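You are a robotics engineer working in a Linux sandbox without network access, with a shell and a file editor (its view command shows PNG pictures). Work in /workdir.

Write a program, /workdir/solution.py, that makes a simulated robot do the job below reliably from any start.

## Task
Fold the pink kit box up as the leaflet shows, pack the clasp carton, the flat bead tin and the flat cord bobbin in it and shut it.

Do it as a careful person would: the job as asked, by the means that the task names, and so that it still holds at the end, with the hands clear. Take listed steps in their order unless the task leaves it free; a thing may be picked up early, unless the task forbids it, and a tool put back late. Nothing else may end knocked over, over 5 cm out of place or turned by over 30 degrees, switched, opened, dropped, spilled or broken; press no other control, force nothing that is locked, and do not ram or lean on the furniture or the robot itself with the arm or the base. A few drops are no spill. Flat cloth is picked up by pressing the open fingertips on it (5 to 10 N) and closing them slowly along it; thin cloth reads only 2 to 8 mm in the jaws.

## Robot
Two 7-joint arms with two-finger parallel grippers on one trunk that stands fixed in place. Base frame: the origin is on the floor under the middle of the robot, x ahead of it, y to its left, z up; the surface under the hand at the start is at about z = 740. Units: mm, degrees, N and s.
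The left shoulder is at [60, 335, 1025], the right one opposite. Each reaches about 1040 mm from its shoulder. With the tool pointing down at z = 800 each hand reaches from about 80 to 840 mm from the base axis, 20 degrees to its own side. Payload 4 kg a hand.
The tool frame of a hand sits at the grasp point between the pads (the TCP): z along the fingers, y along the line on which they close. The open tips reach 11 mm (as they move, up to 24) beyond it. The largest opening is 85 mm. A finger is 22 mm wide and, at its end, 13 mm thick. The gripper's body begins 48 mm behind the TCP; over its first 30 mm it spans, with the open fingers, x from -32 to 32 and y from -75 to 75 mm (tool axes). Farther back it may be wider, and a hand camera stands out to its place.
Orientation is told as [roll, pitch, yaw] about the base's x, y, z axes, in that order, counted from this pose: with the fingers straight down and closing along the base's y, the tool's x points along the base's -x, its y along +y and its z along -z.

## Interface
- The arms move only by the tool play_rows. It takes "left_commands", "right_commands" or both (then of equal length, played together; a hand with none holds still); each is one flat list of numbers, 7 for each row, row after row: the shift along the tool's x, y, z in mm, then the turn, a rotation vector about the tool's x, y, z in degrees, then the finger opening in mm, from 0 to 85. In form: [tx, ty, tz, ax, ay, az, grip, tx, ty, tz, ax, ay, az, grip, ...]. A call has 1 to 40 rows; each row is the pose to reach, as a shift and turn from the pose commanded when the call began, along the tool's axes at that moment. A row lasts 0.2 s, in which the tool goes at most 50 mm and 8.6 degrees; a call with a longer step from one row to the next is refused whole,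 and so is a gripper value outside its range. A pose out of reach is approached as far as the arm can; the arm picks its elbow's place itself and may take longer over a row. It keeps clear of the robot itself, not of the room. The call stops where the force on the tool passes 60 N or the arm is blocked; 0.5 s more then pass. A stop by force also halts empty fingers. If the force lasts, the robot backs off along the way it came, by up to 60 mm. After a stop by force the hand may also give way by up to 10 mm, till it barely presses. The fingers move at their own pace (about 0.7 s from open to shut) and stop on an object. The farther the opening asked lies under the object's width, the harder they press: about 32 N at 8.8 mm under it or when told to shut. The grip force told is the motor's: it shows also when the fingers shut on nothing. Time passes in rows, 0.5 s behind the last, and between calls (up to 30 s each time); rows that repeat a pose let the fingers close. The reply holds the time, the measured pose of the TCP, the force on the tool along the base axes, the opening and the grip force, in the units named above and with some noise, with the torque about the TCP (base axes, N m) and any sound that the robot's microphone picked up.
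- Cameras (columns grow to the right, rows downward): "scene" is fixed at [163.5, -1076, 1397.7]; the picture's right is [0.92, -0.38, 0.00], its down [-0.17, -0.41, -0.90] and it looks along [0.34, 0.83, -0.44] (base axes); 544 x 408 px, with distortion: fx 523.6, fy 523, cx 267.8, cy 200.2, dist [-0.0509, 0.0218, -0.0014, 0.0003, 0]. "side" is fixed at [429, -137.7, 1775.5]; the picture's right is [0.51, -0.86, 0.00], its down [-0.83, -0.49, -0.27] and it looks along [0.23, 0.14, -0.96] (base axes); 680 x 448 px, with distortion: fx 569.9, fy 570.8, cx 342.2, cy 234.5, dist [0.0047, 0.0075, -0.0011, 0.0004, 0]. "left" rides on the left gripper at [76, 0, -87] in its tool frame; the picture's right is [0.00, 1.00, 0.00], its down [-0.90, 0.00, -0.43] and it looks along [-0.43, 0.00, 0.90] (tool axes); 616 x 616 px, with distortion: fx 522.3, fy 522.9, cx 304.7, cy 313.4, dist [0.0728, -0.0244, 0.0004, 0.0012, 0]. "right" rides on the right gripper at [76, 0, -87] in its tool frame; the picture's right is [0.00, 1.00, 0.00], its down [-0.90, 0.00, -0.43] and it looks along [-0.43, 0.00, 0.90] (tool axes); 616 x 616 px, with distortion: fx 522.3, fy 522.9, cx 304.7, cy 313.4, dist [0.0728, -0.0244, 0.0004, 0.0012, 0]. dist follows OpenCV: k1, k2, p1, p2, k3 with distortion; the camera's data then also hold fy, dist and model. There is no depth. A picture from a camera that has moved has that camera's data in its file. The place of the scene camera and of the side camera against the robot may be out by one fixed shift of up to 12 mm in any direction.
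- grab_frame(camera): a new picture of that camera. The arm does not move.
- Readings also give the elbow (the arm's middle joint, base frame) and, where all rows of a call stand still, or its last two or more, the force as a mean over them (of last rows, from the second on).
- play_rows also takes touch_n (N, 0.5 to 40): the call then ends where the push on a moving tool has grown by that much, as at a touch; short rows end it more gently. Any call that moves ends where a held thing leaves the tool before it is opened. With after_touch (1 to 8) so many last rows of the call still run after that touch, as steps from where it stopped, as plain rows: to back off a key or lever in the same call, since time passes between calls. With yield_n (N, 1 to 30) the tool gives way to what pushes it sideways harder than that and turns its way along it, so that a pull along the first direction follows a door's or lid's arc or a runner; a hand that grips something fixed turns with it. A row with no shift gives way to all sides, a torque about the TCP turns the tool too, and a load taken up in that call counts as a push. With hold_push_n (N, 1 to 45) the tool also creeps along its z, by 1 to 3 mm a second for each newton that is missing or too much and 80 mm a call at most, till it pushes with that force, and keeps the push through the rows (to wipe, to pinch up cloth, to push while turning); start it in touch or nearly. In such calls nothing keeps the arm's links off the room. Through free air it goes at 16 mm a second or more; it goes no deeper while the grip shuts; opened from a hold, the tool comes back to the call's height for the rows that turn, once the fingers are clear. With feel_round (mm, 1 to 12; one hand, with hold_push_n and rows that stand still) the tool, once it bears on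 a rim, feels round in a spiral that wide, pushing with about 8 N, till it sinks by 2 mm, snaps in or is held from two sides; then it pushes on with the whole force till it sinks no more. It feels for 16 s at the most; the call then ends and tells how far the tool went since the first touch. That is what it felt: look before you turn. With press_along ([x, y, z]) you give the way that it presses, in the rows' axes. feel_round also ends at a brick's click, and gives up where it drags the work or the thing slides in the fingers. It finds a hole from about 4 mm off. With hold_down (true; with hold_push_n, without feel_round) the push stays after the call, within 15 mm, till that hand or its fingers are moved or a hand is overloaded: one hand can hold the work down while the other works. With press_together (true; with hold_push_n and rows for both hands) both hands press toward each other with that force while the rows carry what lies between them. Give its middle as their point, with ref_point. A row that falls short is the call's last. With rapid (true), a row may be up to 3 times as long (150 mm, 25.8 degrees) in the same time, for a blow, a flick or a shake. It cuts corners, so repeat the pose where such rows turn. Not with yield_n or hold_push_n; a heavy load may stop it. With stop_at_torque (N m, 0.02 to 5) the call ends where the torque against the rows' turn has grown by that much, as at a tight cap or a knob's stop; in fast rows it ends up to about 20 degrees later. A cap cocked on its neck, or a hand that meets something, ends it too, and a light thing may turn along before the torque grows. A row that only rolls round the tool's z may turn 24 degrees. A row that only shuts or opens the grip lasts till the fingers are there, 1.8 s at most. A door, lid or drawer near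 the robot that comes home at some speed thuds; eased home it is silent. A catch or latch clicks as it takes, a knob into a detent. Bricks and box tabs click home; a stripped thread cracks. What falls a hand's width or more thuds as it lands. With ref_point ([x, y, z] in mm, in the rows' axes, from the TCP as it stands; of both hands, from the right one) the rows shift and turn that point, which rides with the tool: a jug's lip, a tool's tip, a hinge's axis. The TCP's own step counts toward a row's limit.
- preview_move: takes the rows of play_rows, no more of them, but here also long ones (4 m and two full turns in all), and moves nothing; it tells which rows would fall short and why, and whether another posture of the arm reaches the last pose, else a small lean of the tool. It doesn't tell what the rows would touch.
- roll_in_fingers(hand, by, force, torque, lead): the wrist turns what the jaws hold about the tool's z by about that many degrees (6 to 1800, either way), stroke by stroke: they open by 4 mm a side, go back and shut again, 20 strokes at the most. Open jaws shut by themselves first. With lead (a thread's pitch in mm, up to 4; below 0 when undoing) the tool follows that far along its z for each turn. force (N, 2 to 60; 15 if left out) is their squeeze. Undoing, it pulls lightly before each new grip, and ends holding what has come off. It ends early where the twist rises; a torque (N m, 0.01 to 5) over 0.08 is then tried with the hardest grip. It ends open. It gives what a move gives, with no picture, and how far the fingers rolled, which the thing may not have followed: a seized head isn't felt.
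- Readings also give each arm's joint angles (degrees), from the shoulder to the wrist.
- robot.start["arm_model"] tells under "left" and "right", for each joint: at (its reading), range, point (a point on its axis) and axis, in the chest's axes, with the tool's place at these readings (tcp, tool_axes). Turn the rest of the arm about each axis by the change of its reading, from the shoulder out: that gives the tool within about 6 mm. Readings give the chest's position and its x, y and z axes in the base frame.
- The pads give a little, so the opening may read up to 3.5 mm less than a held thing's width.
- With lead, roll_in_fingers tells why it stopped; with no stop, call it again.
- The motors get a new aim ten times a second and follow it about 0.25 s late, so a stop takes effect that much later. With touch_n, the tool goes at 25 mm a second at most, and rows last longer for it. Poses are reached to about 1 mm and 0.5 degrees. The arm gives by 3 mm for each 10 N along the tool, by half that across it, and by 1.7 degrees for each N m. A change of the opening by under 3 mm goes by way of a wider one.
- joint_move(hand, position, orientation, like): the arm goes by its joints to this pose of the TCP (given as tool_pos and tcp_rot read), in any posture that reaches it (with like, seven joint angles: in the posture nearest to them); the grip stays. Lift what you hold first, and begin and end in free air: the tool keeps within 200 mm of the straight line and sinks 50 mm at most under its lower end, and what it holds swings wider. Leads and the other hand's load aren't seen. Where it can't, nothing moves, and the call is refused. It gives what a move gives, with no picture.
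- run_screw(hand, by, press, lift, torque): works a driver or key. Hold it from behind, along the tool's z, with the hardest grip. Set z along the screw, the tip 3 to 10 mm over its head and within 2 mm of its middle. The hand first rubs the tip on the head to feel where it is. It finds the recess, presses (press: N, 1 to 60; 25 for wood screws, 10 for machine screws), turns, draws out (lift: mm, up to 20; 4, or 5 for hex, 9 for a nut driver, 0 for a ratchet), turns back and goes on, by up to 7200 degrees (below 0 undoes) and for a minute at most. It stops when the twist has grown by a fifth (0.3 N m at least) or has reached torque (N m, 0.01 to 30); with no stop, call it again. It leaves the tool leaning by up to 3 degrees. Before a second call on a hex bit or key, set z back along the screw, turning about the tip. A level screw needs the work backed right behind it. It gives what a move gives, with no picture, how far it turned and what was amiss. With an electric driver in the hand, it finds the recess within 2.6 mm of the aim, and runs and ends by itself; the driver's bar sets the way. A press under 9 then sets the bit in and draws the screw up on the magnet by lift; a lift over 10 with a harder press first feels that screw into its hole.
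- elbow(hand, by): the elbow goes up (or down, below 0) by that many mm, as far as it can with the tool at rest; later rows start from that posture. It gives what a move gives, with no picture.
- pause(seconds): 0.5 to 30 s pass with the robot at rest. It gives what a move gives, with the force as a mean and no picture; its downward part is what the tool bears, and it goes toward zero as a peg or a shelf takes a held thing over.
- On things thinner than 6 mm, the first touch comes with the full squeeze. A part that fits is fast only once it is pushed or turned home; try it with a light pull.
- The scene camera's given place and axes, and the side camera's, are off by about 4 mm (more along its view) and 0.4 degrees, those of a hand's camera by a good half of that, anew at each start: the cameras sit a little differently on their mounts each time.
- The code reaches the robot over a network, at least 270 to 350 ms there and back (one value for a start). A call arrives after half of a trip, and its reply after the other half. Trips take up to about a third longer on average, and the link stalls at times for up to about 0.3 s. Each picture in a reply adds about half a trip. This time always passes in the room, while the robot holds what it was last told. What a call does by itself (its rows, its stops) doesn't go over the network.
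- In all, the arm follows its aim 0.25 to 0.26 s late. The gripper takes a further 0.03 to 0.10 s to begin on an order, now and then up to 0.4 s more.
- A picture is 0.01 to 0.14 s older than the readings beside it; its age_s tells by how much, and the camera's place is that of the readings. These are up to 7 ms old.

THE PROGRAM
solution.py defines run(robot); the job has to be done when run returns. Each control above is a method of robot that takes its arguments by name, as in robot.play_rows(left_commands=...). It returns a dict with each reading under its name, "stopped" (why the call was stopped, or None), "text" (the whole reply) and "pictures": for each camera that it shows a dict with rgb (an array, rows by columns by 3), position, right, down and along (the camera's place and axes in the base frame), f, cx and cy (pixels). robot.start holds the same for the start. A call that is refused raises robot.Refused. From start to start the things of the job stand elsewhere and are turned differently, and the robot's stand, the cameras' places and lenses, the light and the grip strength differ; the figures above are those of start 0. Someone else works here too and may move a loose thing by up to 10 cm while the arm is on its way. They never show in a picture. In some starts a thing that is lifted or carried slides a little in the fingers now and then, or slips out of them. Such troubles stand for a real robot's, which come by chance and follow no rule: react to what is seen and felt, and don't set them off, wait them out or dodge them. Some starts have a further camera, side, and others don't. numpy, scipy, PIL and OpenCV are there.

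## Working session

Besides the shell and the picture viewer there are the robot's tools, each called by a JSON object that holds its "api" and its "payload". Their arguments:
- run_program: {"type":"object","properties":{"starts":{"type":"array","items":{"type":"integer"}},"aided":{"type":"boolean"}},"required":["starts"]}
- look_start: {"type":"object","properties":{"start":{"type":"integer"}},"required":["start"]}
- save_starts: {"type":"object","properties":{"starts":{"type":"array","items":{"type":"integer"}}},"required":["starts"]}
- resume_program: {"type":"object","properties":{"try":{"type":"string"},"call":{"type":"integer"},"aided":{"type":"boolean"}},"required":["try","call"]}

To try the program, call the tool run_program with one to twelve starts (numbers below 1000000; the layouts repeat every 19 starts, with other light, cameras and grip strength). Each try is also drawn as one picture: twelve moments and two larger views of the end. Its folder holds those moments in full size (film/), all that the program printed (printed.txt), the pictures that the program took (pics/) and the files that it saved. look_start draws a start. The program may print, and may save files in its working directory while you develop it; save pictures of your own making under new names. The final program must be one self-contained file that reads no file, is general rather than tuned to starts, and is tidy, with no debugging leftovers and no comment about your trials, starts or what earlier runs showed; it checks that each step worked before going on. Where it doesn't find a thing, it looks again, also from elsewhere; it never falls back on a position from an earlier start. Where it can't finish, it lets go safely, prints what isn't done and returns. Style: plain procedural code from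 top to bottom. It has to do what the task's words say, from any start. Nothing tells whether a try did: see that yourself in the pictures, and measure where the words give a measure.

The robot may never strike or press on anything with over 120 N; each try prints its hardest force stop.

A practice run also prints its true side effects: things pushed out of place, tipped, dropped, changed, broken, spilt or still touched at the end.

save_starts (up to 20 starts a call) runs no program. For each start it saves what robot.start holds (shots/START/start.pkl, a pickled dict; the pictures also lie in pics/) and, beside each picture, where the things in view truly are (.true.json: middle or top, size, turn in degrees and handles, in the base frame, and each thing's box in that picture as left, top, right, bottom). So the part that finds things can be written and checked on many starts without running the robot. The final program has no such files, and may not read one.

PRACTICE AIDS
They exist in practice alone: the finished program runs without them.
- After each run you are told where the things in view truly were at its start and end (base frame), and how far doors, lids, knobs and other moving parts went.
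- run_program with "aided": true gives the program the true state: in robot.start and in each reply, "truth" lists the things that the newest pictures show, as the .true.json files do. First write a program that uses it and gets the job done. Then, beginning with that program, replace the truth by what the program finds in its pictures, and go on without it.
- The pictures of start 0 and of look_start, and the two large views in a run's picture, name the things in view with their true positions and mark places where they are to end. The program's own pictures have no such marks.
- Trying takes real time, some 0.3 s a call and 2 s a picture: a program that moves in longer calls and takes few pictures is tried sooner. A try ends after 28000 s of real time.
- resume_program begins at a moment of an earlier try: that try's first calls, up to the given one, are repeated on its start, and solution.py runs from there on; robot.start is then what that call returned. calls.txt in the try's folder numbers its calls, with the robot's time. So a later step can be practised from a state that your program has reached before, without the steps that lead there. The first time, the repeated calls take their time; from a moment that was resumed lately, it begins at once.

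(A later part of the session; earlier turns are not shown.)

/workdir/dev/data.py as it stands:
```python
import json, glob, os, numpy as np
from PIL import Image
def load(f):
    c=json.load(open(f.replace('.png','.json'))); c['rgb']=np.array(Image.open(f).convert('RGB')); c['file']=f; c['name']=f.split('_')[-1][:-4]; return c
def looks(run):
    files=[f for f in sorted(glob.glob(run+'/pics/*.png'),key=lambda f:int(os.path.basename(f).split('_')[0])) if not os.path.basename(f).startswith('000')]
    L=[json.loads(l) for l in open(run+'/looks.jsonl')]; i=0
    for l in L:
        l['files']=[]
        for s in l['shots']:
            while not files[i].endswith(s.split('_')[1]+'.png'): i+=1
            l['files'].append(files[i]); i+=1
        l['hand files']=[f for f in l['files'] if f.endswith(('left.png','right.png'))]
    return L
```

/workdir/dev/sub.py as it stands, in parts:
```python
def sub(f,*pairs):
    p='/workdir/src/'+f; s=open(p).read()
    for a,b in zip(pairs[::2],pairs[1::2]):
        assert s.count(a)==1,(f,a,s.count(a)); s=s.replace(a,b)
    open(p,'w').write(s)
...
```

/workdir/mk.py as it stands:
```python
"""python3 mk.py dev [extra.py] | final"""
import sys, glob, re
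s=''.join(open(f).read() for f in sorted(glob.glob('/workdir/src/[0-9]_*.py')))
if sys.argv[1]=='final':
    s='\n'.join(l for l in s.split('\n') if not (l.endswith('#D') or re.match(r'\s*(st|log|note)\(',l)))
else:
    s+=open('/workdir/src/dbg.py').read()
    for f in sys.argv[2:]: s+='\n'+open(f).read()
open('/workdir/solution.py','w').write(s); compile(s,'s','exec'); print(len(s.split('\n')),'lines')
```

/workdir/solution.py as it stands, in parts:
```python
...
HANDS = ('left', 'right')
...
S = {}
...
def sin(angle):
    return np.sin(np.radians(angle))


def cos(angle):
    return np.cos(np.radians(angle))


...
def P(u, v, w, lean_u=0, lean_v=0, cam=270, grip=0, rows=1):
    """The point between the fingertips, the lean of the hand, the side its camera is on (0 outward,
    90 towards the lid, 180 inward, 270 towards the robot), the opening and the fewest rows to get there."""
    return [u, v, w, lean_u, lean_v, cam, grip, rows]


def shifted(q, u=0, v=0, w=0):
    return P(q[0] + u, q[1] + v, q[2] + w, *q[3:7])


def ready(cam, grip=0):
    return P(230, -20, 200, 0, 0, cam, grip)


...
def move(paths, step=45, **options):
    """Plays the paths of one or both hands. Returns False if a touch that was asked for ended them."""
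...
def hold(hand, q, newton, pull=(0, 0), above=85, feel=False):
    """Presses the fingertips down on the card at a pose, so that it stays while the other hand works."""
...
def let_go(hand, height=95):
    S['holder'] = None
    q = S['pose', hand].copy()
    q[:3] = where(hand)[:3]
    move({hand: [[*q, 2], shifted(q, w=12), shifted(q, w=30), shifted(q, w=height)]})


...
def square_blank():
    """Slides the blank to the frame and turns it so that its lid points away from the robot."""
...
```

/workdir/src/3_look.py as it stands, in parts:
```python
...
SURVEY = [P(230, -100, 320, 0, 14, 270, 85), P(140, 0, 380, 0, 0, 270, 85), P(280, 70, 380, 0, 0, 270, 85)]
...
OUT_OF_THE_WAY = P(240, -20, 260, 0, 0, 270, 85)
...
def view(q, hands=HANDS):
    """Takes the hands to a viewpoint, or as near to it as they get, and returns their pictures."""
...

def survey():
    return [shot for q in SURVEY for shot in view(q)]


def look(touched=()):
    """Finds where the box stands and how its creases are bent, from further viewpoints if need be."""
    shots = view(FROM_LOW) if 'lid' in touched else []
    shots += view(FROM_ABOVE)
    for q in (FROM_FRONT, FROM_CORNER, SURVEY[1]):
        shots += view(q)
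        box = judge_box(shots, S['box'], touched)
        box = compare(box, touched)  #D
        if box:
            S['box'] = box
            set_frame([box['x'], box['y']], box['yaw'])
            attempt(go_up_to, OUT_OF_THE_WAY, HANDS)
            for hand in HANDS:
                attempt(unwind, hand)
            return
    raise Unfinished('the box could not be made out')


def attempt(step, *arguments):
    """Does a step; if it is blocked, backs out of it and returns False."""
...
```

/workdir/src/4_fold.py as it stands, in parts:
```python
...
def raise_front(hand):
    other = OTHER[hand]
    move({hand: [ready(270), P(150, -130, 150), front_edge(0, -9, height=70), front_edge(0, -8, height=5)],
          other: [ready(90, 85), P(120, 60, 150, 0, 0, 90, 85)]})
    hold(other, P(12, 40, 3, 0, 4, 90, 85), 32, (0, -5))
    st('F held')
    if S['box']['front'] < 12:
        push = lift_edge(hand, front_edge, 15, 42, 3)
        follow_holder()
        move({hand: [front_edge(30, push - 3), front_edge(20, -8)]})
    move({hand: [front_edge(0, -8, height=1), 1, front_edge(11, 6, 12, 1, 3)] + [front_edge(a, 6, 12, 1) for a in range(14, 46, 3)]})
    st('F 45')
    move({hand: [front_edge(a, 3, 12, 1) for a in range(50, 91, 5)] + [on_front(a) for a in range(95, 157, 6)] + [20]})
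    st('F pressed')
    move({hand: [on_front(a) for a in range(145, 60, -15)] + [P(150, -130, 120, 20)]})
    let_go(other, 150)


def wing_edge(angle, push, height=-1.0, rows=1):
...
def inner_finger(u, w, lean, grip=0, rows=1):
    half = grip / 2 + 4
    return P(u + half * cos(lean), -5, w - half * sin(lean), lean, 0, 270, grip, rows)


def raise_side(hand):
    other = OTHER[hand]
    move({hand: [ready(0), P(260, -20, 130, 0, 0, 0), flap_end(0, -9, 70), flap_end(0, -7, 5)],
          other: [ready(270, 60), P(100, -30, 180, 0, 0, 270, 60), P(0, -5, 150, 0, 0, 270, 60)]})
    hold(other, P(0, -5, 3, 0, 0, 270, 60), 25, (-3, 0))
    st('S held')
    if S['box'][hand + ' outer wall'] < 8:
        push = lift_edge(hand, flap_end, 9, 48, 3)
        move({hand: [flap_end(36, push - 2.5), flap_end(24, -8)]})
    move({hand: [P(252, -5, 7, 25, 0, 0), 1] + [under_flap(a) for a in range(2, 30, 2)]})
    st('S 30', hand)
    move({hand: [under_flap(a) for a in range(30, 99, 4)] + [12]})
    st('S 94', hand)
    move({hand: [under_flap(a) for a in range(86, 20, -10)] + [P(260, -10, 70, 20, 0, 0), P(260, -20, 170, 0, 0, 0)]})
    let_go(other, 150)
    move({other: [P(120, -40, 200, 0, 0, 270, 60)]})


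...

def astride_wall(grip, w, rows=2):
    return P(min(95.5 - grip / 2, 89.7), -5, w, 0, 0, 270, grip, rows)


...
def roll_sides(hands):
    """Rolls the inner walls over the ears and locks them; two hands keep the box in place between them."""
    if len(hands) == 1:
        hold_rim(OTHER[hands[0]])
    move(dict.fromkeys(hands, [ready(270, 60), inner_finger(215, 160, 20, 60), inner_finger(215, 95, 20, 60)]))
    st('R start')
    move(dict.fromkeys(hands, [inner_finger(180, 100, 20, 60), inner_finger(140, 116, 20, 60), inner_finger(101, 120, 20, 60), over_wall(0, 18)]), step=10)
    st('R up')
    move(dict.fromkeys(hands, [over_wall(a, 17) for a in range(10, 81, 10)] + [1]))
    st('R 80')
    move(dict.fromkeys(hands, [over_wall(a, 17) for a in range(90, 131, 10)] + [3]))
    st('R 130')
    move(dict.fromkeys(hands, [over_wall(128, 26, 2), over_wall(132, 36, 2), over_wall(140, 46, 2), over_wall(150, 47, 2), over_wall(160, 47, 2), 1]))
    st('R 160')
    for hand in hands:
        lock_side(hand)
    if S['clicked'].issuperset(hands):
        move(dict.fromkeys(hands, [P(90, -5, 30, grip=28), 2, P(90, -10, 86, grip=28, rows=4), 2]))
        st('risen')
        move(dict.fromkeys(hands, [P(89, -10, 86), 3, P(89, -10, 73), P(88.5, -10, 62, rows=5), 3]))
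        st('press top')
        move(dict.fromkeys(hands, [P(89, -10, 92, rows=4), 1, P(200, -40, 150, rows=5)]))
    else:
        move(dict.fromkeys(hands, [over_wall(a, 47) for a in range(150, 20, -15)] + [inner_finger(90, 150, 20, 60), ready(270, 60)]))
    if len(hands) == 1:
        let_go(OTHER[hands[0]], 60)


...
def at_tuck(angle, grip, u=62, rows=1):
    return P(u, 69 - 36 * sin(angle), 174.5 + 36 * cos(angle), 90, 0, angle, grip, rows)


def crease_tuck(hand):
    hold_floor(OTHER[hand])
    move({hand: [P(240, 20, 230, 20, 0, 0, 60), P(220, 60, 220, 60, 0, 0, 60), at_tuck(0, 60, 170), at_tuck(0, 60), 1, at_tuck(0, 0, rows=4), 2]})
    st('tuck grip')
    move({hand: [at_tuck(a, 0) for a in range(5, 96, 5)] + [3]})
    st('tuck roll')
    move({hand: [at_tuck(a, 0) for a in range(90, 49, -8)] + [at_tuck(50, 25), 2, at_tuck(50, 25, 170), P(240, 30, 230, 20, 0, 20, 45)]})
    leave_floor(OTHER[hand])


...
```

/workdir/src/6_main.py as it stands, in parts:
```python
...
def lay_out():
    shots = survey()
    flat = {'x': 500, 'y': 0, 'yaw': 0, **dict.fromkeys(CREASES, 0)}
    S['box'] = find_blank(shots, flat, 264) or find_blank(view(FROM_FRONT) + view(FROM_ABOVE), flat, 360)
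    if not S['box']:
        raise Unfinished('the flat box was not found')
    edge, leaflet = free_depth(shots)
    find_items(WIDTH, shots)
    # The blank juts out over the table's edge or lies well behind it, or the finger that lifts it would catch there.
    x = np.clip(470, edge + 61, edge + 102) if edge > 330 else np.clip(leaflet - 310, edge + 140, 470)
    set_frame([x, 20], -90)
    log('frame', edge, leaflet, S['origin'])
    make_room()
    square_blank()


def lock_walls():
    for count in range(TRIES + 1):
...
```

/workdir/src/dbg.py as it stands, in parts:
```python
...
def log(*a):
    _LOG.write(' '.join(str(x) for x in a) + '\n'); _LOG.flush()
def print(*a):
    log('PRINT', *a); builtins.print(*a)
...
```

```bash
cd /workdir && python3 - <<'E'
import glob,json,re
for d in sorted(glob.glob('runs/04[89]_*')):
    out=[]
    for l in open(d+'/looks.jsonl'):
        j=json.loads(l)
        if j['tag']=='look' and 'blank' not in j['touched'] and 'calib' not in j['touched'] and j['box']:
            t=j['truth']; out.append('%s:%.0f,%.0f(%.0f,%.0f)'%((j['touched'] or ['-'])[0].replace('left ','l').replace('right ','r')[:3],*[t.get('pink kit box '+n,{'now':-99})['now'] for n in ('back wall','lid')],j['box']['back'],j['box']['lid']))
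    print(d[5:],*out[2:3],*out[7:])
E
grep -n -B14 -A12 "row 2" runs/049_start60/log.txt | cut -c1-200
```

```text
048_start39 bac:86,8(85,7) lwa:86,6(85,5) -:86,6(86,4) -:85,5(86,3) -:85,5(86,3) tuc:83,4(84,4) rwi:84,4(84,5) lwi:85,4(84,5) lid:85,91(91,86) lid:91,91(91,86) lid:91,92(90,92)
048_start42 bac:86,1(85,2) lwa:86,-1(85,-1) -:85,-1(87,-3) -:85,-1(86,-2) -:85,-1(85,-2) tuc:85,-0(86,-1) rwi:87,-1(87,-0) lwi:87,-1(86,1) lid:91,91(91,86)
048_start43 bac:86,8(85,7) lwa:86,5(84,5) -:85,5(87,2) -:85,5(87,2) -:85,5(85,4) tuc:83,5(84,4) rwi:85,4(84,6) lwi:85,4(84,7) lid:85,96(85,91)
048_start44 fro:0,-0(-1,1) rou:84,-1(84,-2) lou:84,-1(84,-1) lwa:84,-1(84,-2) -:84,-1(86,-4) -:84,-1(86,-4) -:84,-1(86,-4) tuc:84,1(85,0) rwi:85,-0(85,1) lwi:86,-0(85,2) lid:88,95(88,90)
048_start46 fro:0,-0(-1,1) rou:85,-1(85,-1) lou:85,-1(85,-2) lwa:85,-0(85,-2) -:84,-0(86,-3) -:84,-0(86,-3) -:84,-0(86,-3) tuc:84,-0(85,-1) rwi:85,-1(85,-1) lwi:86,-1(85,0) lid:89,94(88,88)
048_start48 bac:85,1(85,1) lwa:85,-1(85,-1) -:85,-1(85,-2) -:85,-1(85,-2) -:85,-1(85,-2) tuc:84,0(85,-1) rwi:85,-1(85,-0) lwi:86,-1(85,1) lid:90,92(90,87)
048_start49 bac:41,1(40,-0) lou:85,-1(85,-1) lwa:85,-1(84,-1) -:84,-1(85,-3) -:84,-1(87,-4) -:84,-1(86,-3) tuc:84,1(85,0) rwi:86,-1(86,-1) lwi:86,-1(86,-0) lid:91,91(91,86)
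048_start50 bac:85,7(86,7) lwa:85,5(85,4) -:85,5(87,2) -:85,5(87,3) -:85,5(86,4) tuc:84,4(84,4) rwi:85,4(85,5) lwi:85,4(85,5) lid:87,96(86,90)
048_start51 bac:85,1(85,1) lwa:84,-1(85,-1) -:84,-1(85,-3) -:84,-1(85,-2) -:84,-1(86,-3) tuc:84,-0(85,-1) rwi:85,-1(86,-1) lwi:86,-1(86,0) lid:90,92(90,87)
048_start54 bac:86,9(86,8) lwa:85,6(84,6) -:85,6(85,5) -:85,6(85,6) -:85,6(85,5) tuc:84,6(84,5) rwi:84,5(84,6) lwi:85,6(84,7) lid:85,95(87,90)
049_start57 bac:86,1(86,2) lwa:86,-0(86,-1) -:86,-0(86,-1) -:86,-0(87,-2) -:86,-0(87,-2) tuc:85,-1(86,-2) rwi:86,-1(86,-0) lwi:87,-1(86,1) lid:91,91(90,97) lid:90,92(89,97)
049_start59 bac:86,6(85,6) lwa:86,4(85,4) -:85,4(85,3) -:85,4(85,3) -:85,4(85,3) tuc:84,3(85,2) rwi:85,3(85,4) lwi:85,3(85,5) lid:91,91(91,86) lid:91,92(90,88)
049_start60 bac:40,1(40,0) lou:84,-1(84,-1) lwa:84,-1(84,-1) -:84,-1(85,-2) -:84,-1(85,-1) -:84,-1(85,-2) tuc:84,1(85,0) rwi:85,-1(85,-0) lwi:86,-1(86,-0) lid:91,91(90,97) lid:91,92(90,97)
049_start64 bac:85,3(85,3) lwa:84,1(85,1) -:85,1(85,0) -:85,1(85,0) -:85,1(85,0) tuc:84,1(85,0) rwi:85,1(86,1) lwi:86,1(86,2) lid:91,91(90,97) lid:91,92(90,97)
049_start65 bac:86,9(85,8) lwa:86,6(85,6) -:85,6(85,6) -:85,6(85,6) -:85,6(85,6) tuc:84,5(84,5) rwi:85,5(84,7) lwi:85,5(84,7) lid:85,94(88,97) lid:89,94(88,97)
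049_start66 bac:85,3(85,3) lwa:85,1(84,1) -:84,1(84,1) -:84,1(84,1) -:84,1(84,1) tuc:83,2(84,1) rwi:85,0(85,0) lwi:85,1(85,1) lid:91,92(89,97) lid:91,92(89,97)
049_start68 bac:85,1(85,1) lwa:85,-1(85,-1) -:85,-1(85,-1) -:85,-1(85,-1) -:85,-1(85,-1) tuc:85,0(85,0) rwi:86,-1(86,-0) lwi:86,-1(86,-0) lid:91,91(90,97) lid:91,92(90,97)
049_start71 bac:85,1(85,1) lwa:85,-1(85,-1) -:84,-1(85,-2) -:84,-1(85,-2) -:84,-1(85,-2) tuc:84,1(85,1) rwi:85,-0(85,1) lwi:86,0(85,1) lid:91,91(91,86) lid:91,92(90,97)
049_start72 bac:85,3(85,3) lwa:85,1(85,1) -:84,1(85,0) -:84,1(85,0) -:84,1(85,0) tuc:84,0(85,-0) rwi:85,1(85,2) lwi:87,0(86,2) lid:91,91(90,97) lid:91,92(90,97)
049_start74 bac:86,13(86,13)
049_start75 bac:85,3(85,2) lwa:85,1(85,0) -:85,1(85,0) -:85,1(85,-0) -:85,1(86,-0) tuc:85,0(86,-0) rwi:87,0(86,1) lwi:87,0(87,1) lid:91,91(90,97) lid:91,92(90,97)
14-   J  l [ -2  18 -36  94  11  72 144] r [159 -39  95  93  38  84 113]
15-LOOK blank #25 t56 n259 s0.56 [ 418. -125.  -80.] err [ 2.2 -0.9  0.5] 
16-blank [145.9 -49.8  10.5]
17-    hold [-0.2 -0.1  8.7]
18-    hold [ 0.2 -1.3 13.9]
19-    !! left tool
20-  dragged #31 t74 | r [116.5   4.5   2.2] F[ 0  1 18] g78.9 |  box [-3  2  1] -1 t0
21-    !! left tool
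22-   J  l [ -5  18 -40  94  12  72 142] r [160 -51  80  93  50  95 101]
23-LOOK blank #37 t83 n286 s0.70 [472.  23. -91.] err [-0.7 -1.3  0.4] 
24-blank [-1.7  1.3 -0.6]
25-   J  l [-38  32 -27 101 -32  66 122] r [118 -69  84 107  33  58  53]
26-   J  l [  27   19   12   88   -4   73 -104] r [ 168  -27  128   87   22   76 -132]
27-LOOK calib #43 t96 n1052 s0.88 [472.  23. -91.] err [-0.  -1.6  0.1] 
28:    !! right hand out of reach, approached as far as the arm can: row 2 (row 2: joint 1 at its end (1 is at the shoulder); short by 21.0 mm and 1.0 degrees)
29-PRINT Backing out: a pose was out of reach
30-  BLOCKED #46 t109 | l [  42.  -141.1    4.2] F[ 0 -1 -1] | r [ 65.8  50.4 117.3] F[0 1 0] g85.3 |  box [-2  0  2] -0 t0
31-    !! right hand out of reach, approached as far as the arm can: row 7 (row 7: joint 1 at its end (1 is at the shoulder); short by 20.0 mm and 1.0 degrees)
32-PRINT While backing out: a pose was out of reach
33-   J  l [  26   19   11   88   -4   73 -104] r [ 159  -36  107   88   34   82 -144]
34-   J  l [ -5  18 -39  94  12  72 144] r [162 -54  76  93  53  99  96]
35-LOOK front #56 t136 n684 s0.90 [472.  23. -91.] err [-0.1 -1.4  0. ] f=0/0 
36-   J unwound l [-18  19 -37  95  12  70 159] r [-12  22 -46  78  15  87  12]
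37-    hold [ 2.8 -0.5 16.3]
38-    hold [ 1.2  2.  23.3]
39-    hold [ 1.1  1.9 27.3]
40-    hold [ 2.6  1.9 29.3]
```

```bash
cd /workdir && head -14 runs/049_start60/log.txt | cut -c1-160; python3 - <<'E'
import glob,re
for d in sorted(glob.glob('/workdir/runs/04[89]_*')):
    J=[l for l in open(d+'/log.txt') if l.startswith('   J')]
    v=[[int(x) for x in re.findall(r'-?\d+',l)] for l in J]
    print(d[-11:], 'min j2 L/R', min(x[1] for x in v), min(x[8] for x in v), 'first3', [(x[1],x[8]) for x in v[:4]], 'max|j1|', max(abs(x[0]) for x in v), max(abs(x[7]) for x in v), 'j3', min(x[2] for x in v), max(x[2] for x in v), min(x[9] for x in v), max(x[9] for x in v))
E
head -3 runs/049_start60/calls.txt | cut -c1-300; cat dev/kin.py | head -50
```

```text
   J  l [  0  18 -18  84   1  93 162] r [144 -41  90  86  30 102 127]
   J  l [ 13  25 -19  61   8  96 151] r [166 -40  98  63  41 106 128]
   J  l [ -2  30 -15  52   7  99 170] r [154 -44  98  55  47 110 147]
LOOK blank #10 t10 n623 s0.74 [ 418. -125.  -80.] err [ 1.9 -1.4  0.5] 
ITEM carton #10 s0.82 [ 345.   98. -114.] true [ 345.   96. -114.] z 8 tilt 0
ITEM tin #10 s0.75 [219. 212.  90.] true [220. 209. -23.] z 8 tilt 0
ITEM bobbin #10 s0.75 [-148.   74.   90.] true [-147.   76.  172.] z 8 tilt 0
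frame 300.0 783.0 [470.  20. 740.]
ITEM bobbin #13 s0.63 [-128.  104.   90.] true [-127.  106.  172.] z 8 tilt 0
  grip 30 #16 t44 | l [128.3 105.9   4.9] F[-1  0  0] g49.6 |  box [145 -52   1] 10 t0
  carried #17 t47 | l [330.3 130.9  12.4] F[-1 -1  0] g49.6 |  box [145 -52   1] 10 t0
  set #18 t49 | l [330.  131.8   4.9] F[0 0 1] g49.6 |  box [145 -52   1] 10 t0
ITEM bobbin #21 s0.70 [-330.  129.   90.] true [-330.  132.  172.] z 8 tilt 0
   J  l [ -2  18 -36  94  11  72 144] r [159 -39  95  93  38  84 113]
048_start39 min j2 L/R 18 19 first3 [(20, 31), (27, 34), (32, 38), (19, 28)] max|j1| 67 62 j3 -82 11 -70 31
048_start42 min j2 L/R 18 17 first3 [(31, 34), (34, 36), (38, 41), (26, 32)] max|j1| 71 55 j3 -107 -7 -75 39
048_start43 min j2 L/R 19 20 first3 [(33, 26), (35, 31), (40, 36), (29, 25)] max|j1| 70 58 j3 -106 -7 -57 25
048_start44 min j2 L/R 18 19 first3 [(20, 33), (28, 35), (32, 40), (18, 30)] max|j1| 62 62 j3 -77 13 -73 30
048_start46 min j2 L/R 19 19 first3 [(31, 27), (34, 32), (38, 38), (26, 30)] max|j1| 64 62 j3 -86 1 -66 29
048_start48 min j2 L/R 18 20 first3 [(18, 37), (26, 38), (30, 42), (18, 35)] max|j1| 71 53 j3 -82 10 -81 29
048_start49 min j2 L/R 17 18 first3 [(19, 29), (26, 33), (31, 37), (17, 28)] max|j1| 63 59 j3 -78 13 -64 46
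048_start50 min j2 L/R 17 16 first3 [(17, 17), (24, 23), (28, 29), (18, 17)] max|j1| 64 62 j3 -80 15 -63 40
048_start51 min j2 L/R 19 18 first3 [(20, 23), (27, 29), (32, 34), (19, 23)] max|j1| 66 53 j3 -81 12 -49 45
048_start54 min j2 L/R 19 18 first3 [(21, 30), (27, 34), (32, 38), (19, 28)] max|j1| 63 60 j3 -80 13 -67 35
049_start57 min j2 L/R 14 16 first3 [(18, 24), (25, 30), (30, 34), (14, 23)] max|j1| 71 66 j3 -88 6 -82 35
049_start59 min j2 L/R 12 9 first3 [(23, 30), (29, 34), (34, 38), (15, 24)] max|j1| 73 75 j3 -110 -4 -101 37
049_start60 min j2 L/R 17 -69 first3 [(18, -41), (25, -40), (30, -44), (18, -39)] max|j1| 65 168 j3 -79 18 -80 128
049_start64 min j2 L/R 19 22 first3 [(19, 36), (26, 37), (31, 42), (22, 37)] max|j1| 44 49 j3 -71 36 -79 45
049_start65 min j2 L/R 16 17 first3 [(20, 35), (27, 37), (32, 41), (17, 34)] max|j1| 70 66 j3 -86 7 -81 30
049_start66 min j2 L/R 24 23 first3 [(27, 28), (32, 32), (36, 37), (29, 34)] max|j1| 58 47 j3 -80 12 -64 38
049_start68 min j2 L/R 17 19 first3 [(22, 47), (28, 42), (33, 44), (18, 38)] max|j1| 70 69 j3 -86 8 -104 -14
049_start71 min j2 L/R 18 17 first3 [(36, 20), (37, 26), (42, 31), (31, 19)] max|j1| 68 69 j3 -106 -11 -88 28
049_start72 min j2 L/R 14 14 first3 [(21, 31), (27, 34), (32, 39), (16, 27)] max|j1| 71 67 j3 -86 10 -83 55
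049_start74 min j2 L/R 3 3 first3 [(25, 29), (30, 33), (35, 38), (20, 30)] max|j1| 48 50 j3 -90 1 -71 8
049_start75 min j2 L/R 18 17 first3 [(19, 18), (26, 25), (32, 30), (18, 19)] max|j1| 64 66 j3 -82 13 -76 31
1 2.0 s play_rows
2 3.8 s play_rows
3 4.2 s grab_frame
import numpy as np, pickle
from scipy.spatial.transform import Rotation as Rot
from scipy.optimize import least_squares
ST=pickle.load(open('/workdir/shots/13/start.pkl','rb')); AM=ST['arm_model']; CH=np.array(ST['chest position'])
R0=np.diag([-1.,1,-1])
def rpy(r): return Rot.from_euler('xyz', r, degrees=True).as_matrix() @ R0
def rod(a,t):
    K=np.array([[0,-a[2],a[1]],[a[2],0,-a[0]],[-a[1],a[0],0]]); return np.eye(3)+np.sin(t)*K+(1-np.cos(t))*K@K
def fk(h,q):
    m=AM[h]; R=np.eye(3); t=np.zeros(3); pts=[]; axs=[]
    for i in range(7):
        p=np.array(m['point'][i]); a=np.array(m['axis'][i]); a=a/np.linalg.norm(a)
        pts.append(R@p+t+CH); axs.append(R@a)
        Ri=rod(a,np.radians(q[i]-m['at'][i])); t=t+R@(p-Ri@p); R=R@Ri
    return R@np.array(m['tcp'])+t+CH, R@np.array(m['tool_axes']).T, np.array(pts), np.array(axs)
def ik(h,p,R,q0,iters=60,null=0.0):
    q=np.array(q0,float); lo,hi=np.array(AM[h]['range']).T
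    for k in range(iters):
        pp,RR,pts,axs=fk(h,q)
        e=np.r_[p-pp,200*Rot.from_matrix(R@RR.T).as_rotvec()]
        if np.linalg.norm(e)<0.2: break
        J=np.vstack([np.cross(axs,pp-pts).T,200*axs.T])
        for _ in range(3):
            dq=np.degrees(J.T@np.linalg.solve(J@J.T+100*np.eye(6),e))
            bad=((q>=hi-1e-6)&(dq>0))|((q<=lo+1e-6)&(dq<0))
            if not bad.any(): break
            J[:,bad]=0
        dq*=min(1,15/np.abs(dq).max()); q=np.clip(q+dq,lo,hi)
    return q,np.linalg.norm(e),pts
if __name__=='__main__':
    np.set_printoptions(precision=0,suppress=True,linewidth=200)
    for x in (420,500,580,680):
      for tilt in (30,45,60,75):
        out=[]
        for az in range(0,360,45): # direction in which the hand's body leans
            z=-np.array([np.sin(np.radians(tilt))*np.cos(np.radians(az)),np.sin(np.radians(tilt))*np.sin(np.radians(az)),np.cos(np.radians(tilt))])
            ax=np.cross([0,0,-1],z); R=rod(ax/np.linalg.norm(ax),np.radians(tilt))@rpy([0,0,150])
            q0=[-5,33,-42,82,22,73,0]
            q,e,pts=ik('left',np.array([x,0,790]),R,q0)
            out.append(f"{az}:{'X' if e>1 else ''}j6={q[5]:.0f},el={pts[3][2]:.0f}")
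        print(x,tilt,*[o.ljust(21) for o in out])
```

```bash
cd /workdir && cp solution.py dev/sol_049.py && python3 - <<'E'
exec(open('dev/sub.py').read())
sub('src/4_fold.py',
"""    return P(u + half * cos(lean), -5, w - half * sin(lean), lean, 0, 270, grip, rows)
""","""    return P(u + half * cos(lean), -5, w - half * sin(lean), lean, -5, 270, grip, rows)
""",
"""          other: [ready(270, 60), P(100, -30, 180, 0, 0, 270, 60), P(0, -5, 150, 0, 0, 270, 60)]})
    hold(other, P(0, -5, 3, 0, 0, 270, 60), 25, (-3, 0))
""","""          other: [ready(270, 60), P(100, -30, 180, 0, -10, 270, 60), P(0, -10, 150, 0, -10, 270, 60)]})
    # From here on the hands lean towards the robot, so that their wrists pass the standing lid.
    hold(other, P(0, 3, 4.9, 0, -10, 270, 60), 25, (-3, 0))
""",
"""    let_go(other, 150)
    move({other: [P(120, -40, 200, 0, 0, 270, 60)]})
""","""    let_go(other, 85)
    move({other: [P(0, -10, 150, 0, -10, 270, 60), P(120, -40, 200, 0, 0, 270, 60)]})
""",
"""def astride_wall(grip, w, rows=2):
    return P(min(95.5 - grip / 2, 89.7), -5, w, 0, 0, 270, grip, rows)
""","""def at_wall(u, w, grip=0, rows=1):
    return P(u, -5, w, 0, -5, 270, grip, rows)


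def astride_wall(grip, w, rows=2):
    return at_wall(min(95.5 - grip / 2, 89.7), w, grip, rows)
""",
"[P(90, -5, 30, grip=28), 2, P(90, -10, 86, grip=28, rows=4), 2]","[at_wall(90, 30, 28), 2, at_wall(90, 87, 28, 4), 2]",
"[P(89, -10, 86), 3, P(89, -10, 73), P(88.5, -10, 62, rows=5), 3]","[at_wall(89, 87), 3, at_wall(89, 74), at_wall(88.5, 63, rows=5), 3]",
"[P(89, -10, 92, rows=4), 1, P(200, -40, 150, rows=5)]","[at_wall(89, 93, rows=4), 1, P(200, -40, 150, rows=5)]",
"""    move({hand: [P(240, 20, 230, 20, 0, 0, 60), P(220, 60, 220, 60, 0, 0, 60), at_tuck(0, 60, 170), at_tuck(0, 60), 1, at_tuck(0, 0, rows=4), 2]})
""","""    back, lid = S['box']['back'], S['box']['lid']
    astride = [shifted(at_tuck(0, 60, u), v=69 * cos(back) + 141 * cos(back + lid) - 15) for u in (170, 62)]
    move({hand: [P(240, 20, 230, 20, 0, 0, 60), P(220, 60, 220, 60, 0, 0, 60), *astride, 1, at_tuck(0, 0, rows=4), 2]})
""")
sub('src/3_look.py',
"""def survey():
    return [shot for q in SURVEY for shot in view(q)]
""","""def stand_by():
    attempt(go_up_to, OUT_OF_THE_WAY, HANDS)
    for hand in HANDS:
        attempt(unwind, hand)


def survey():
    shots = [shot for q in SURVEY for shot in view(q)]
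    stand_by()
    return shots
""",
"""            attempt(go_up_to, OUT_OF_THE_WAY, HANDS)
            for hand in HANDS:
                attempt(unwind, hand)
            return
""","""            stand_by()
            return
""")
sub('src/6_main.py',"""    square_blank()

""","""    square_blank()
    stand_by()

""")
E
cat dev/sub.py; python3 mk.py dev && python3 dev/mock2.py 0 2>&1 | tail -3; for k in 1 2 3; do python3 dev/mock2.py $k 2>&1 | tail -1; done; for d in runs/049*; do echo $d $(grep -E "^  (lock|pinch)" $d/log.txt | wc -l); done; grep -E -A40 "R 160" runs/049_start57/log.txt | grep -v "   J" | head -42 | cut -c1-170
```

```text
def sub(f,*pairs):
    p='/workdir/src/'+f; s=open(p).read()
    for a,b in zip(pairs[::2],pairs[1::2]):
        assert s.count(a)==1,(f,a,s.count(a)); s=s.replace(a,b)
    open(p,'w').write(s)
def swap(f,start,end,new):
    p='/workdir/src/'+f; s=open(p).read(); a=s.index(start); b=s.index(end,a) if end else len(s)
    open(p,'w').write(s[:a]+new+s[b:])
1407 lines
Backing out: the tuck flap did not pass behind the front wall
Done: the box is folded, packed and shut.
0 ok 336 calls 90 pics 1022 s
1 ok 346 calls 92 pics 1034 s
2 ok 346 calls 92 pics 1029 s
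3 ok 353 calls 90 pics 1084 s
runs/049_start57 18
runs/049_start59 16
runs/049_start60 4
runs/049_start64 4
runs/049_start65 8
runs/049_start66 8
runs/049_start68 10
runs/049_start71 4
runs/049_start72 10
runs/049_start74 0
runs/049_start75 6
  R 160 #242 t669 | l [81.1 -4.6 28.5] F[-1  1  2] g26.9 | r [82.4 -7.  30.3] F[-2  0  2] g26.5 | lfe=90 liw=60 lwt=96 rbe=89 rfe=89 riw=60 rwt=96 box [1 0 1] -0 t0
  pinch 18 #243 t672 | l [85.3 -4.1 28. ] F[-4  0  6] g20.6 | lbe=89 liw=76 lwt=89 box [0 0 1] -0 t0
  lock 18 #243 t672 | l [85.3 -4.1 28. ] F[-4  0  6] g20.6 |  box [0 0 1] -0 t0
  pinch 15 #244 t675 | l [87.3 -3.5 26.4] F[-2 -1  3] g17.5 | liw=92 lwt=78 row=89 box [0 1 1] -0 t0
  lock 15 #244 t675 | l [87.3 -3.5 26.4] F[-2 -1  3] g17.5 |  box [0 1 1] -0 t0
  pinch 16 #245 t678 | l [88.  -4.3 26.8] F[-1 -1  5] g13.5 | liw=103 lwt=71 box [1 1 1] -0 t0
  lock 16 #245 t678 | l [88.  -4.3 26.8] F[-1 -1  5] g13.5 |  box [1 1 1] -0 t0
  pinch 20 #246 t681 | l [89.1 -4.5 26.3] F[0 0 4] g9.2 | liw=110 box [2 1 1] -0 t0
    !! heard: click, click
  lock 6 #247 t685 | l [88.5 -4.  15.2] F[ 1 -2  8] g9.2 | liw=98 lwt=82 box [2 0 2] -0 t0
  pinch 21 #249 t690 | r [87.7 -5.9 29.2] F[0 0 8] g20.1 | riw=76 rwt=89 box [3 1 1] -0 t0
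  lock 21 #249 t690 | r [87.7 -5.9 29.2] F[0 0 8] g20.1 |  box [3 1 1] -0 t0
  pinch 18 #250 t694 | r [89.3 -5.4 28. ] F[-1  0  5] g19.4 | riw=82 rwt=85 box [4 2 1] -0 t0
  lock 18 #250 t694 | r [89.3 -5.4 28. ] F[-1  0  5] g19.4 |  box [4 2 1] -0 t0
  pinch 16 #251 t697 | r [90.2 -5.7 27.5] F[0 0 3] g18.1 | riw=89 rwt=80 box [4 2 1] -0 t0
  lock 16 #251 t697 | r [90.2 -5.7 27.5] F[0 0 3] g18.1 |  box [4 2 1] -0 t0
  pinch 15 #252 t701 | r [91.  -5.6 27.4] F[ 1 -1  4] g11.9 | riw=107 rwt=69 box [3 3 1] -0 t0
  lock 15 #252 t701 | r [91.  -5.6 27.4] F[ 1 -1  4] g11.9 |  box [3 3 1] -0 t0
    !! heard: click, click
  pinch 23 #253 t704 | r [90.3 -6.5 26.7] F[ 1  0 -1] g9.5 | riw=100 rwt=80 box [1 3 2] -0 t0
  lock 7 #254 t707 | r [89.4 -5.8 17.3] F[1 1 8] g9.5 | riw=98 rwt=82 box [0 3 2] -0 t0
  risen #256 t712 | l [88.4 -9.5 85.4] F[0 1 0] g28.3 | r [ 88.7 -10.   86.1] F[0 0 0] g27.7 |  box [2 3 1] -0 t0
  press top #257 t716 | l [86.2 -9.9 71.5] F[ 2 -2 20] | r [ 88.2 -10.8  71.3] F[ 2 -5 19] | liw=91 lwt=90 riw=90 rwt=90 box [3 3 1] -0 t0
LOOK lwt/rwt #266 t738 n335 s0.84 [461.  18. -90.] err [ 0.5 -0.3  0.6] lwt=57/89 rwt=60/90 
ITEM carton #270 s0.78 [ 378.  256. -154.] true [ 377.  255. -155.] z 8 tilt 0
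  grip 19 #273 t760 | r [378.7 257.9   3. ] F[ 0 -1  1] g55.3 |  box [0 0 1] -1 t0
  carried #274 t768 | r [ -0.  -28.6  95.1] F[0 1 0] g55.3 |  box [0 0 1] -1 t0
  in box #275 t772 | r [ -1.4 -28.6   8. ] F[ 0  0 -1] g55.3 |  box [0 0 1] -1 t0
  set #276 t773 | r [ -0.7 -27.5   6.2] F[0 0 0] g55.3 |  box [0 0 1] -1 t0
ITEM carton #280 s0.77 [  1. -25. 179.] true [ -1. -25.   0.] z 11 tilt 0
LOOK  #287 t801 n406 s0.72 [461.  18. -90.] err [ 1.  -0.4  0.6] 
ITEM tin #291 s0.72 [333. 119.  89.] true [332. 119. 115.] z 8 tilt 0
  grip 19 #294 t814 | r [334.7 117.8   6. ] F[1 0 1] g49.6 |  box [ 0 -1  1] -1 t0
  carried #295 t819 | r [17.5 10.6 95.2] F[ 0  0 -1] g49.6 |  box [ 0 -1  1] -1 t0
  in box #296 t823 | r [17.9 23.4  8.9] F[0 0 2] g49.6 |  box [ 0 -1  1] -1 t0
  set #297 t825 | r [18.1 23.3  8.9] F[-1  0  1] g49.6 |  box [ 0 -1  1] -1 t0Traceback (most recent call last):
  File "<stdin>", line 2, in <module>
  File "<string>", line 2, in sub
FileNotFoundError: [Errno 2] No such file or directory: '/workdir/src/src/4_fold.py'
```

```bash
cd /workdir && python3 - <<'E'
exec(open('dev/sub.py').read())
sub('4_fold.py',
"""    return P(u + half * cos(lean), -5, w - half * sin(lean), lean, 0, 270, grip, rows)
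""","""    return P(u + half * cos(lean), -5, w - half * sin(lean), lean, -5, 270, grip, rows)
""",
"""          other: [ready(270, 60), P(100, -30, 180, 0, 0, 270, 60), P(0, -5, 150, 0, 0, 270, 60)]})
    hold(other, P(0, -5, 3, 0, 0, 270, 60), 25, (-3, 0))
""","""          other: [ready(270, 60), P(100, -30, 180, 0, -10, 270, 60), P(0, -10, 150, 0, -10, 270, 60)]})
    # From here on the hands lean towards the robot, so that their wrists pass the standing lid.
    hold(other, P(0, 3, 4.9, 0, -10, 270, 60), 25, (-3, 0))
""",
"""    let_go(other, 150)
    move({other: [P(120, -40, 200, 0, 0, 270, 60)]})
""","""    let_go(other, 85)
    move({other: [P(0, -10, 150, 0, -10, 270, 60), P(120, -40, 200, 0, 0, 270, 60)]})
""",
"""def astride_wall(grip, w, rows=2):
    return P(min(95.5 - grip / 2, 89.7), -5, w, 0, 0, 270, grip, rows)
""","""def at_wall(u, w, grip=0, rows=1):
    return P(u, -5, w, 0, -5, 270, grip, rows)


def astride_wall(grip, w, rows=2):
    return at_wall(min(95.5 - grip / 2, 89.7), w, grip, rows)
""",
"[P(90, -5, 30, grip=28), 2, P(90, -10, 86, grip=28, rows=4), 2]","[at_wall(90, 30, 28), 2, at_wall(90, 87, 28, 4), 2]",
"[P(89, -10, 86), 3, P(89, -10, 73), P(88.5, -10, 62, rows=5), 3]","[at_wall(89, 87), 3, at_wall(89, 74), at_wall(88.5, 63, rows=5), 3]",
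"[P(89, -10, 92, rows=4), 1, P(200, -40, 150, rows=5)]","[at_wall(89, 93, rows=4), 1, P(200, -40, 150, rows=5)]",
"""    move({hand: [P(240, 20, 230, 20, 0, 0, 60), P(220, 60, 220, 60, 0, 0, 60), at_tuck(0, 60, 170), at_tuck(0, 60), 1, at_tuck(0, 0, rows=4), 2]})
""","""    back, lid = S['box']['back'], S['box']['lid']
    astride = [shifted(at_tuck(0, 60, u), v=69 * cos(back) + 141 * cos(back + lid) - 15) for u in (170, 62)]
    move({hand: [P(240, 20, 230, 20, 0, 0, 60), P(220, 60, 220, 60, 0, 0, 60), *astride, 1, at_tuck(0, 0, rows=4), 2]})
""")
sub('3_look.py',
"""def survey():
    return [shot for q in SURVEY for shot in view(q)]
""","""def stand_by():
    attempt(go_up_to, OUT_OF_THE_WAY, HANDS)
    for hand in HANDS:
        attempt(unwind, hand)


def survey():
    shots = [shot for q in SURVEY for shot in view(q)]
    stand_by()
    return shots
""",
"""            attempt(go_up_to, OUT_OF_THE_WAY, HANDS)
            for hand in HANDS:
                attempt(unwind, hand)
            return
""","""            stand_by()
            return
""")
sub('6_main.py',"""    square_blank()

""","""    square_blank()
    stand_by()

""")
E
python3 mk.py dev && python3 dev/mock2.py 0 2>&1 | tail -3; for k in 1 2 3; do python3 dev/mock2.py $k 2>&1 | tail -1; done
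grep -E -A22 "^LOOK lw " runs/049_start65/log.txt | grep -v -E "   J|    hold" | cut -c1-170;  grep -E -A26 "^LOOK lw " runs/049_start60/log.txt | grep -v -E "   J|    hold" | cut -c1-170
```

```text
1421 lines
Backing out: the tuck flap did not pass behind the front wall
Done: the box is folded, packed and shut.
0 ok 337 calls 90 pics 1028 s
1 ok 347 calls 92 pics 1039 s
2 ok 347 calls 92 pics 1034 s
3 ok 356 calls 90 pics 1097 s
LOOK lw #415 t1118 n503 s0.70 [460.  23. -90.] err [ 0.2  1.  -0.2] lw=92/92 
  rim #422 t1138 | r [96.1 -0.5 69.3] F[ 2 -1 24] g74.0 | lid=5 llw=92 rlw=92 tf=51 box [1 0 1] 0 t0
  tuck down #424 t1150 | l [ -0.7  40.8 164.2] F[-1 -1  4] g58.3 | r [95.9 -0.7 69.3] F[ 4 -1 23] g74.0 | lid=10 tf=100 box [1 0 1] 0 t0
  lid 46 #425 t1154 | l [  0.2 -11.5 108. ] F[ 1 -2  3] g58.8 | r [95.9 -0.7 69.2] F[ 2 -1 23] g74.0 | lid=51 rfe=91 box [0 0 1] 0 t0
  lid 63 #426 t1157 | l [ -0.1 -16.7  87.6] F[ 2 -2  4] g59.3 | r [95.9 -0.6 69.2] F[ 2 -1 23] g74.0 | lid=66 tf=102 box [0 0 1] 0 t0
  guide #427 t1159 | l [ -0.2 -29.5  79.3] F[1 0 3] g58.5 | r [95.9 -0.7 69.2] F[ 3  0 23] g74.0 | lid=77 tf=97 box [0 0 1] 0 t0
  lid shut #428 t1162 | l [ -0.3 -39.4  68.2] F[1 2 5] g58.8 | r [95.9 -0.6 69.2] F[ 3 -2 23] g74.0 | lid=94 rlw=90 tf=86 box [0 0 1] 0 t0
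  lid free #429 t1165 | l [ -0.4 -41.4 105. ] F[1 0 0] g58.2 |  box [0 0 1] 0 t0
    !! left tool
LOOK lid #444 t1199 n792 s0.70 [460.  24. -90.] err [ 0.5  0.7 -0.2] b=88/85 lid=97/94 
  rim #450 t1219 | r [96.4 -0.7 69. ] F[ 2 -2 24] g71.6 | bw=89 box [1 0 1] 0 t0
  press #452 t1232 | l [  0.1 -36.3  67.6] F[ 3 -2 10] |  box [1 0 1] 0 t0
  front #454 t1238 | l [ 29.  -63.6  60. ] F[ 0 -5  1] | r [96.2 -0.1 69.1] F[ 1 -1 24] g71.8 | fw=91 lwt=88 box [1 1 1] -1 t0
LOOK lw #384 t1055 n476 s0.73 [474.  22. -91.] err [ 0.4 -0.9  0.4] lw=92/92 
  rim #390 t1074 | r [95.8 -1.5 68.9] F[ 3 -1 23] g74.1 | llw=92 rlw=93 tf=51 box [-1  0  1] -0 t0
  tuck down #392 t1086 | l [  0.   50.6 167.7] F[0 0 4] g58.5 | r [95.6 -1.4 68.9] F[ 3 -1 24] g74.1 | lid=3 rbe=91 tf=102 box [-1  0  1] -0 t0
  lid 46 #393 t1090 | l [  0.4  -9.5 110.2] F[0 1 3] g58.9 | r [95.6 -1.3 68.8] F[ 2 -2 23] g74.1 | lid=46 tf=105 box [-1  0  1] -0 t0
  lid 63 #394 t1092 | l [ -0.  -15.7  88.3] F[ 1 -1  4] g59.7 | r [95.6 -1.4 68.8] F[ 3 -1 23] g74.1 | lid=63 box [-1  0  1] -0 t0
  guide #395 t1094 | l [  0.3 -28.4  79.7] F[-2 -1  4] g58.1 | r [95.6 -1.3 68.8] F[ 3 -2 23] g74.1 | lid=73 tf=100 box [-1  0  1] -0 t0
  lid shut #396 t1097 | l [  0.8 -38.9  68.5] F[0 3 5] g58.7 | r [95.6 -1.3 68.8] F[ 2 -2 23] g74.1 | lid=91 tf=88 box [-1  0  1] -0 t0
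  lid free #397 t1100 | l [  0.3 -40.8 105.3] F[ 0  0 -1] g57.7 |  box [-1  0  1] -0 t0
    !! left tool
LOOK lid #412 t1135 n768 s0.68 [474.  22. -91.] err [ 0.5 -0.8  0.6] b=90/91 lid=97/91 
  rim #418 t1156 | r [95.3  0.1 69.2] F[ 3 -1 24] g73.9 | bw=91 box [-1 -1  1] -1 t0
  press #420 t1168 | l [  0.2 -36.5  67.7] F[ 2 -3 13] |  box [-1 -1  1] -1 t0
  front #422 t1174 | l [ 29.3 -64.4  59.1] F[ 2 -7  4] | r [95.   1.  68.9] F[ 1 -1 22] g73.9 | fw=89 box [-2  1  1] -2 t0
  front free #423 t1176 | l [ 28.4 -80.9 129.6] F[ 0  1 -1] |  box [-2  1  1] -2 t0
    !! left tool
```

```bash
cd /workdir && cat dev/mock2.py; cat dev/v2.py | head -40; python3 -c "import black" ; python3 -c "import pyflakes"; python3 -c "import pycodestyle"; python3 -c "import yapf"
```

```text
"""dry run with stubbed vision: python3 dev/mock2.py START"""
import sys, pickle, json, os, glob, numpy as np
from scipy.spatial.transform import Rotation as Rt
k=sys.argv[1]
st=pickle.load(open(f'/workdir/shots/{k}/start.pkl','rb'))
TR={t['name']:t for f in glob.glob(f'/workdir/shots/{k}/pics/*.true.json') for t in json.load(open(f))['things']}
D=np.diag([-1.,1,-1])
class Robot:
    class Refused(Exception): pass
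    def __init__(s):
        s.start=st; s.r=dict(s.start,stopped=None,text='',time=0.); s.n=0; s.pics=0
        s.p={h:(np.array(st[h+'_tool_pos']),Rt.from_euler('xyz',st[h+'_tcp_rot'],degrees=True).as_matrix()@D) for h in('left','right')}
    def play_rows(s,**kw):
        s.n+=1; far=0
        for h in s.p:
            if h+'_commands' in kw:
                rows=np.array(kw[h+'_commands']).reshape(-1,7); p,R=s.p[h]; last=(p,R)
                if not(0<len(rows)<=40 and rows[:,6].min()>=0 and rows[:,6].max()<=85): raise Exception('rows')
                for r in rows:
                    q=(p+R@r[:3],R@Rt.from_rotvec(r[3:6],degrees=True).as_matrix())
                    if np.linalg.norm(q[0]-last[0])>50 or np.degrees(Rt.from_matrix(q[1]@last[1].T).magnitude())>8.6: raise Exception('step')
                    last=q; far=max(far,np.linalg.norm(q[0]-310*q[1][:,2]-[60,335 if h=='left' else -335,1025]))
                s.p[h]=last; s.r[h+'_tool_pos']=list(last[0]); s.r[h+'_tcp_rot']=list(Rt.from_matrix(last[1]@D).as_euler('xyz',degrees=True))
                s.r[h+'_ft_force']=[0,4,30.]; s.r[h+'_gripper_force']=30; s.r['text']='click'; s.r[h+'_grip_width']=rows[-1,6]+10*(rows[-1,6] in (40,46,28))
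        if far>730:
            f=sys._getframe(3); print('call',s.n,'wrist',round(far),f.f_code.co_name,f.f_lineno)
        s.r['time']+=len(rows)*.2+.85
        return dict(s.r)
    def joint_move(s,**k): return dict(s.r)
    def grab_frame(s,camera): s.pics+=1; return dict(s.r)
os.chdir('/tmp'); r=Robot(); g={}; exec(compile(open('/workdir/solution.py').read(),'/workdir/solution.py','exec'),g); S=g['S']
E={0:(353,847),1:(362,850),2:(253,734),3:(309,795),4:(306,772),5:(359,844),6:(353,831),7:(440,927),8:(334,819),9:(440,931),10:(362,825),11:(349,822),12:(362,837),13:(353,834),14:(342,812),15:(347,834),16:(347,834),17:(300,759),18:(294,778)}
W={n:np.array([*t['centre'][:2],t['yaw']],float) for n,t in TR.items() if 'yaw' in t and 'centre' in t}
def spot(name,*a): S['score']=1; return W[name].copy()
def judge(shots,box,touched):
    S['score']=[1]; new={n:(40 if n=='back' and box[n]<10 else 45 if 'outer' in n else 90) for n in touched}
    new.update({n.replace('wall top','outer wall'):90 for n in touched if 'top' in n}); return {**box,**new}
def seek(shots,box,*a): return {**box,**dict(zip(('x','y','yaw'),W['pink kit box']))}
_sd,_pick,_drag=g['set_down'],g['pick'],g['drag']; cur=[0]
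def pick(name,*a): cur[0]=name; return _pick(name,*a)
def sd(hand,u,v,floor,cam,*a):
    W[cur[0]][:2]=(S['origin']+S['axes']@[g['SIDE'][hand]*u,v,0])[:2]; print('  put',cur[0],W[cur[0]][:2]); return _sd(hand,u,v,floor,cam,*a)
def drag(b): _drag(b); W['pink kit box']=np.array([*S['origin'][:2],W['pink kit box'][2]-np.clip(b[2],-80,80)])
g.update(digest=lambda *a:{},spot=spot,judge_box=judge,seek_box=seek,fit_box=lambda s,b,*a:b,agreement=lambda *a:np.ones(100),free_depth=lambda s:E[int(k)],pick=pick,set_down=sd,drag=drag)
g['run'](r); print(k,'ok',r.n,'calls',r.pics,'pics',round(r.r['time']),'s')
import sys,time; sys.path.insert(0,'/workdir/dev')
from data import *
exec(''.join(open(f'/workdir/src/{n}.py').read() for n in ('1_motion','2_vision')))
np.set_printoptions(precision=1,suppress=True,linewidth=220)
draw_blank()
TN={'front':'front wall','back':'back wall','tuck':'tuck flap','left wing':'left lid wing','right wing':'right lid wing'}
ab=lambda n:''.join(w[0] for w in n.split()) if n!='lid' else 'lid'
def setup(l):
    S['fast']=set(l['fast'])
    for h in HANDS: S['lens',h]=np.array(l['lens'][h]); S['table colour',h]=l['colour'][h]
    return [digest(c['name'],c) for c in map(load,l['hand files'])]
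def truebox(l):
    T=l['truth']; b=T['pink kit box']
    return {'x':b['centre'][0],'y':b['centre'][1],'yaw':b['yaw'],**{n:T.get('pink kit box '+TN.get(n,n),{'now':0})['now'] for n in CREASES}}
def err(b,t,touched=()):
    if not b: return 'NONE'
    return '%s n%d s%.2f '%(np.array([b['x']-t['x'],b['y']-t['y'],(b['yaw']-t['yaw']+180)%360-180]),len(S['score']),S['score'].mean())+' '.join(f"{ab(n)}={b[n]:.0f}/{t[n]:.0f}" for n in CREASES if (n in touched or abs(b[n]-t[n])>5) and 'top' not in n and 'inner' not in n and not ('ear' in n and t[n]<0))
def overlay(shot,box,span=4):
    im=cv2.resize(shot['rgb'],None,fx=2,fy=2,interpolation=cv2.INTER_CUBIC); p,l,px,n,o=match_edges(shot,box,span)
    for a,b,c in zip(px,n,o):
        q=a-np.nan_to_num(c)*b; cv2.circle(im,tuple(np.rint(q*2+.5).astype(int).tolist()),2,(255,0,0) if np.isnan(c) else (0,255,0) if abs(c)<=1.5 else (255,255,0),-1)
    return imTraceback (most recent call last):
  File "<string>", line 1, in <module>
    import black
ModuleNotFoundError: No module named 'black'
Traceback (most recent call last):
  File "<string>", line 1, in <module>
    import pyflakes
ModuleNotFoundError: No module named 'pyflakes'
Traceback (most recent call last):
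  File "<string>", line 1, in <module>
    import pycodestyle
ModuleNotFoundError: No module named 'pycodestyle'
Traceback (most recent call last):
  File "<string>", line 1, in <module>
    import yapf
ModuleNotFoundError: No module named 'yapf'
```

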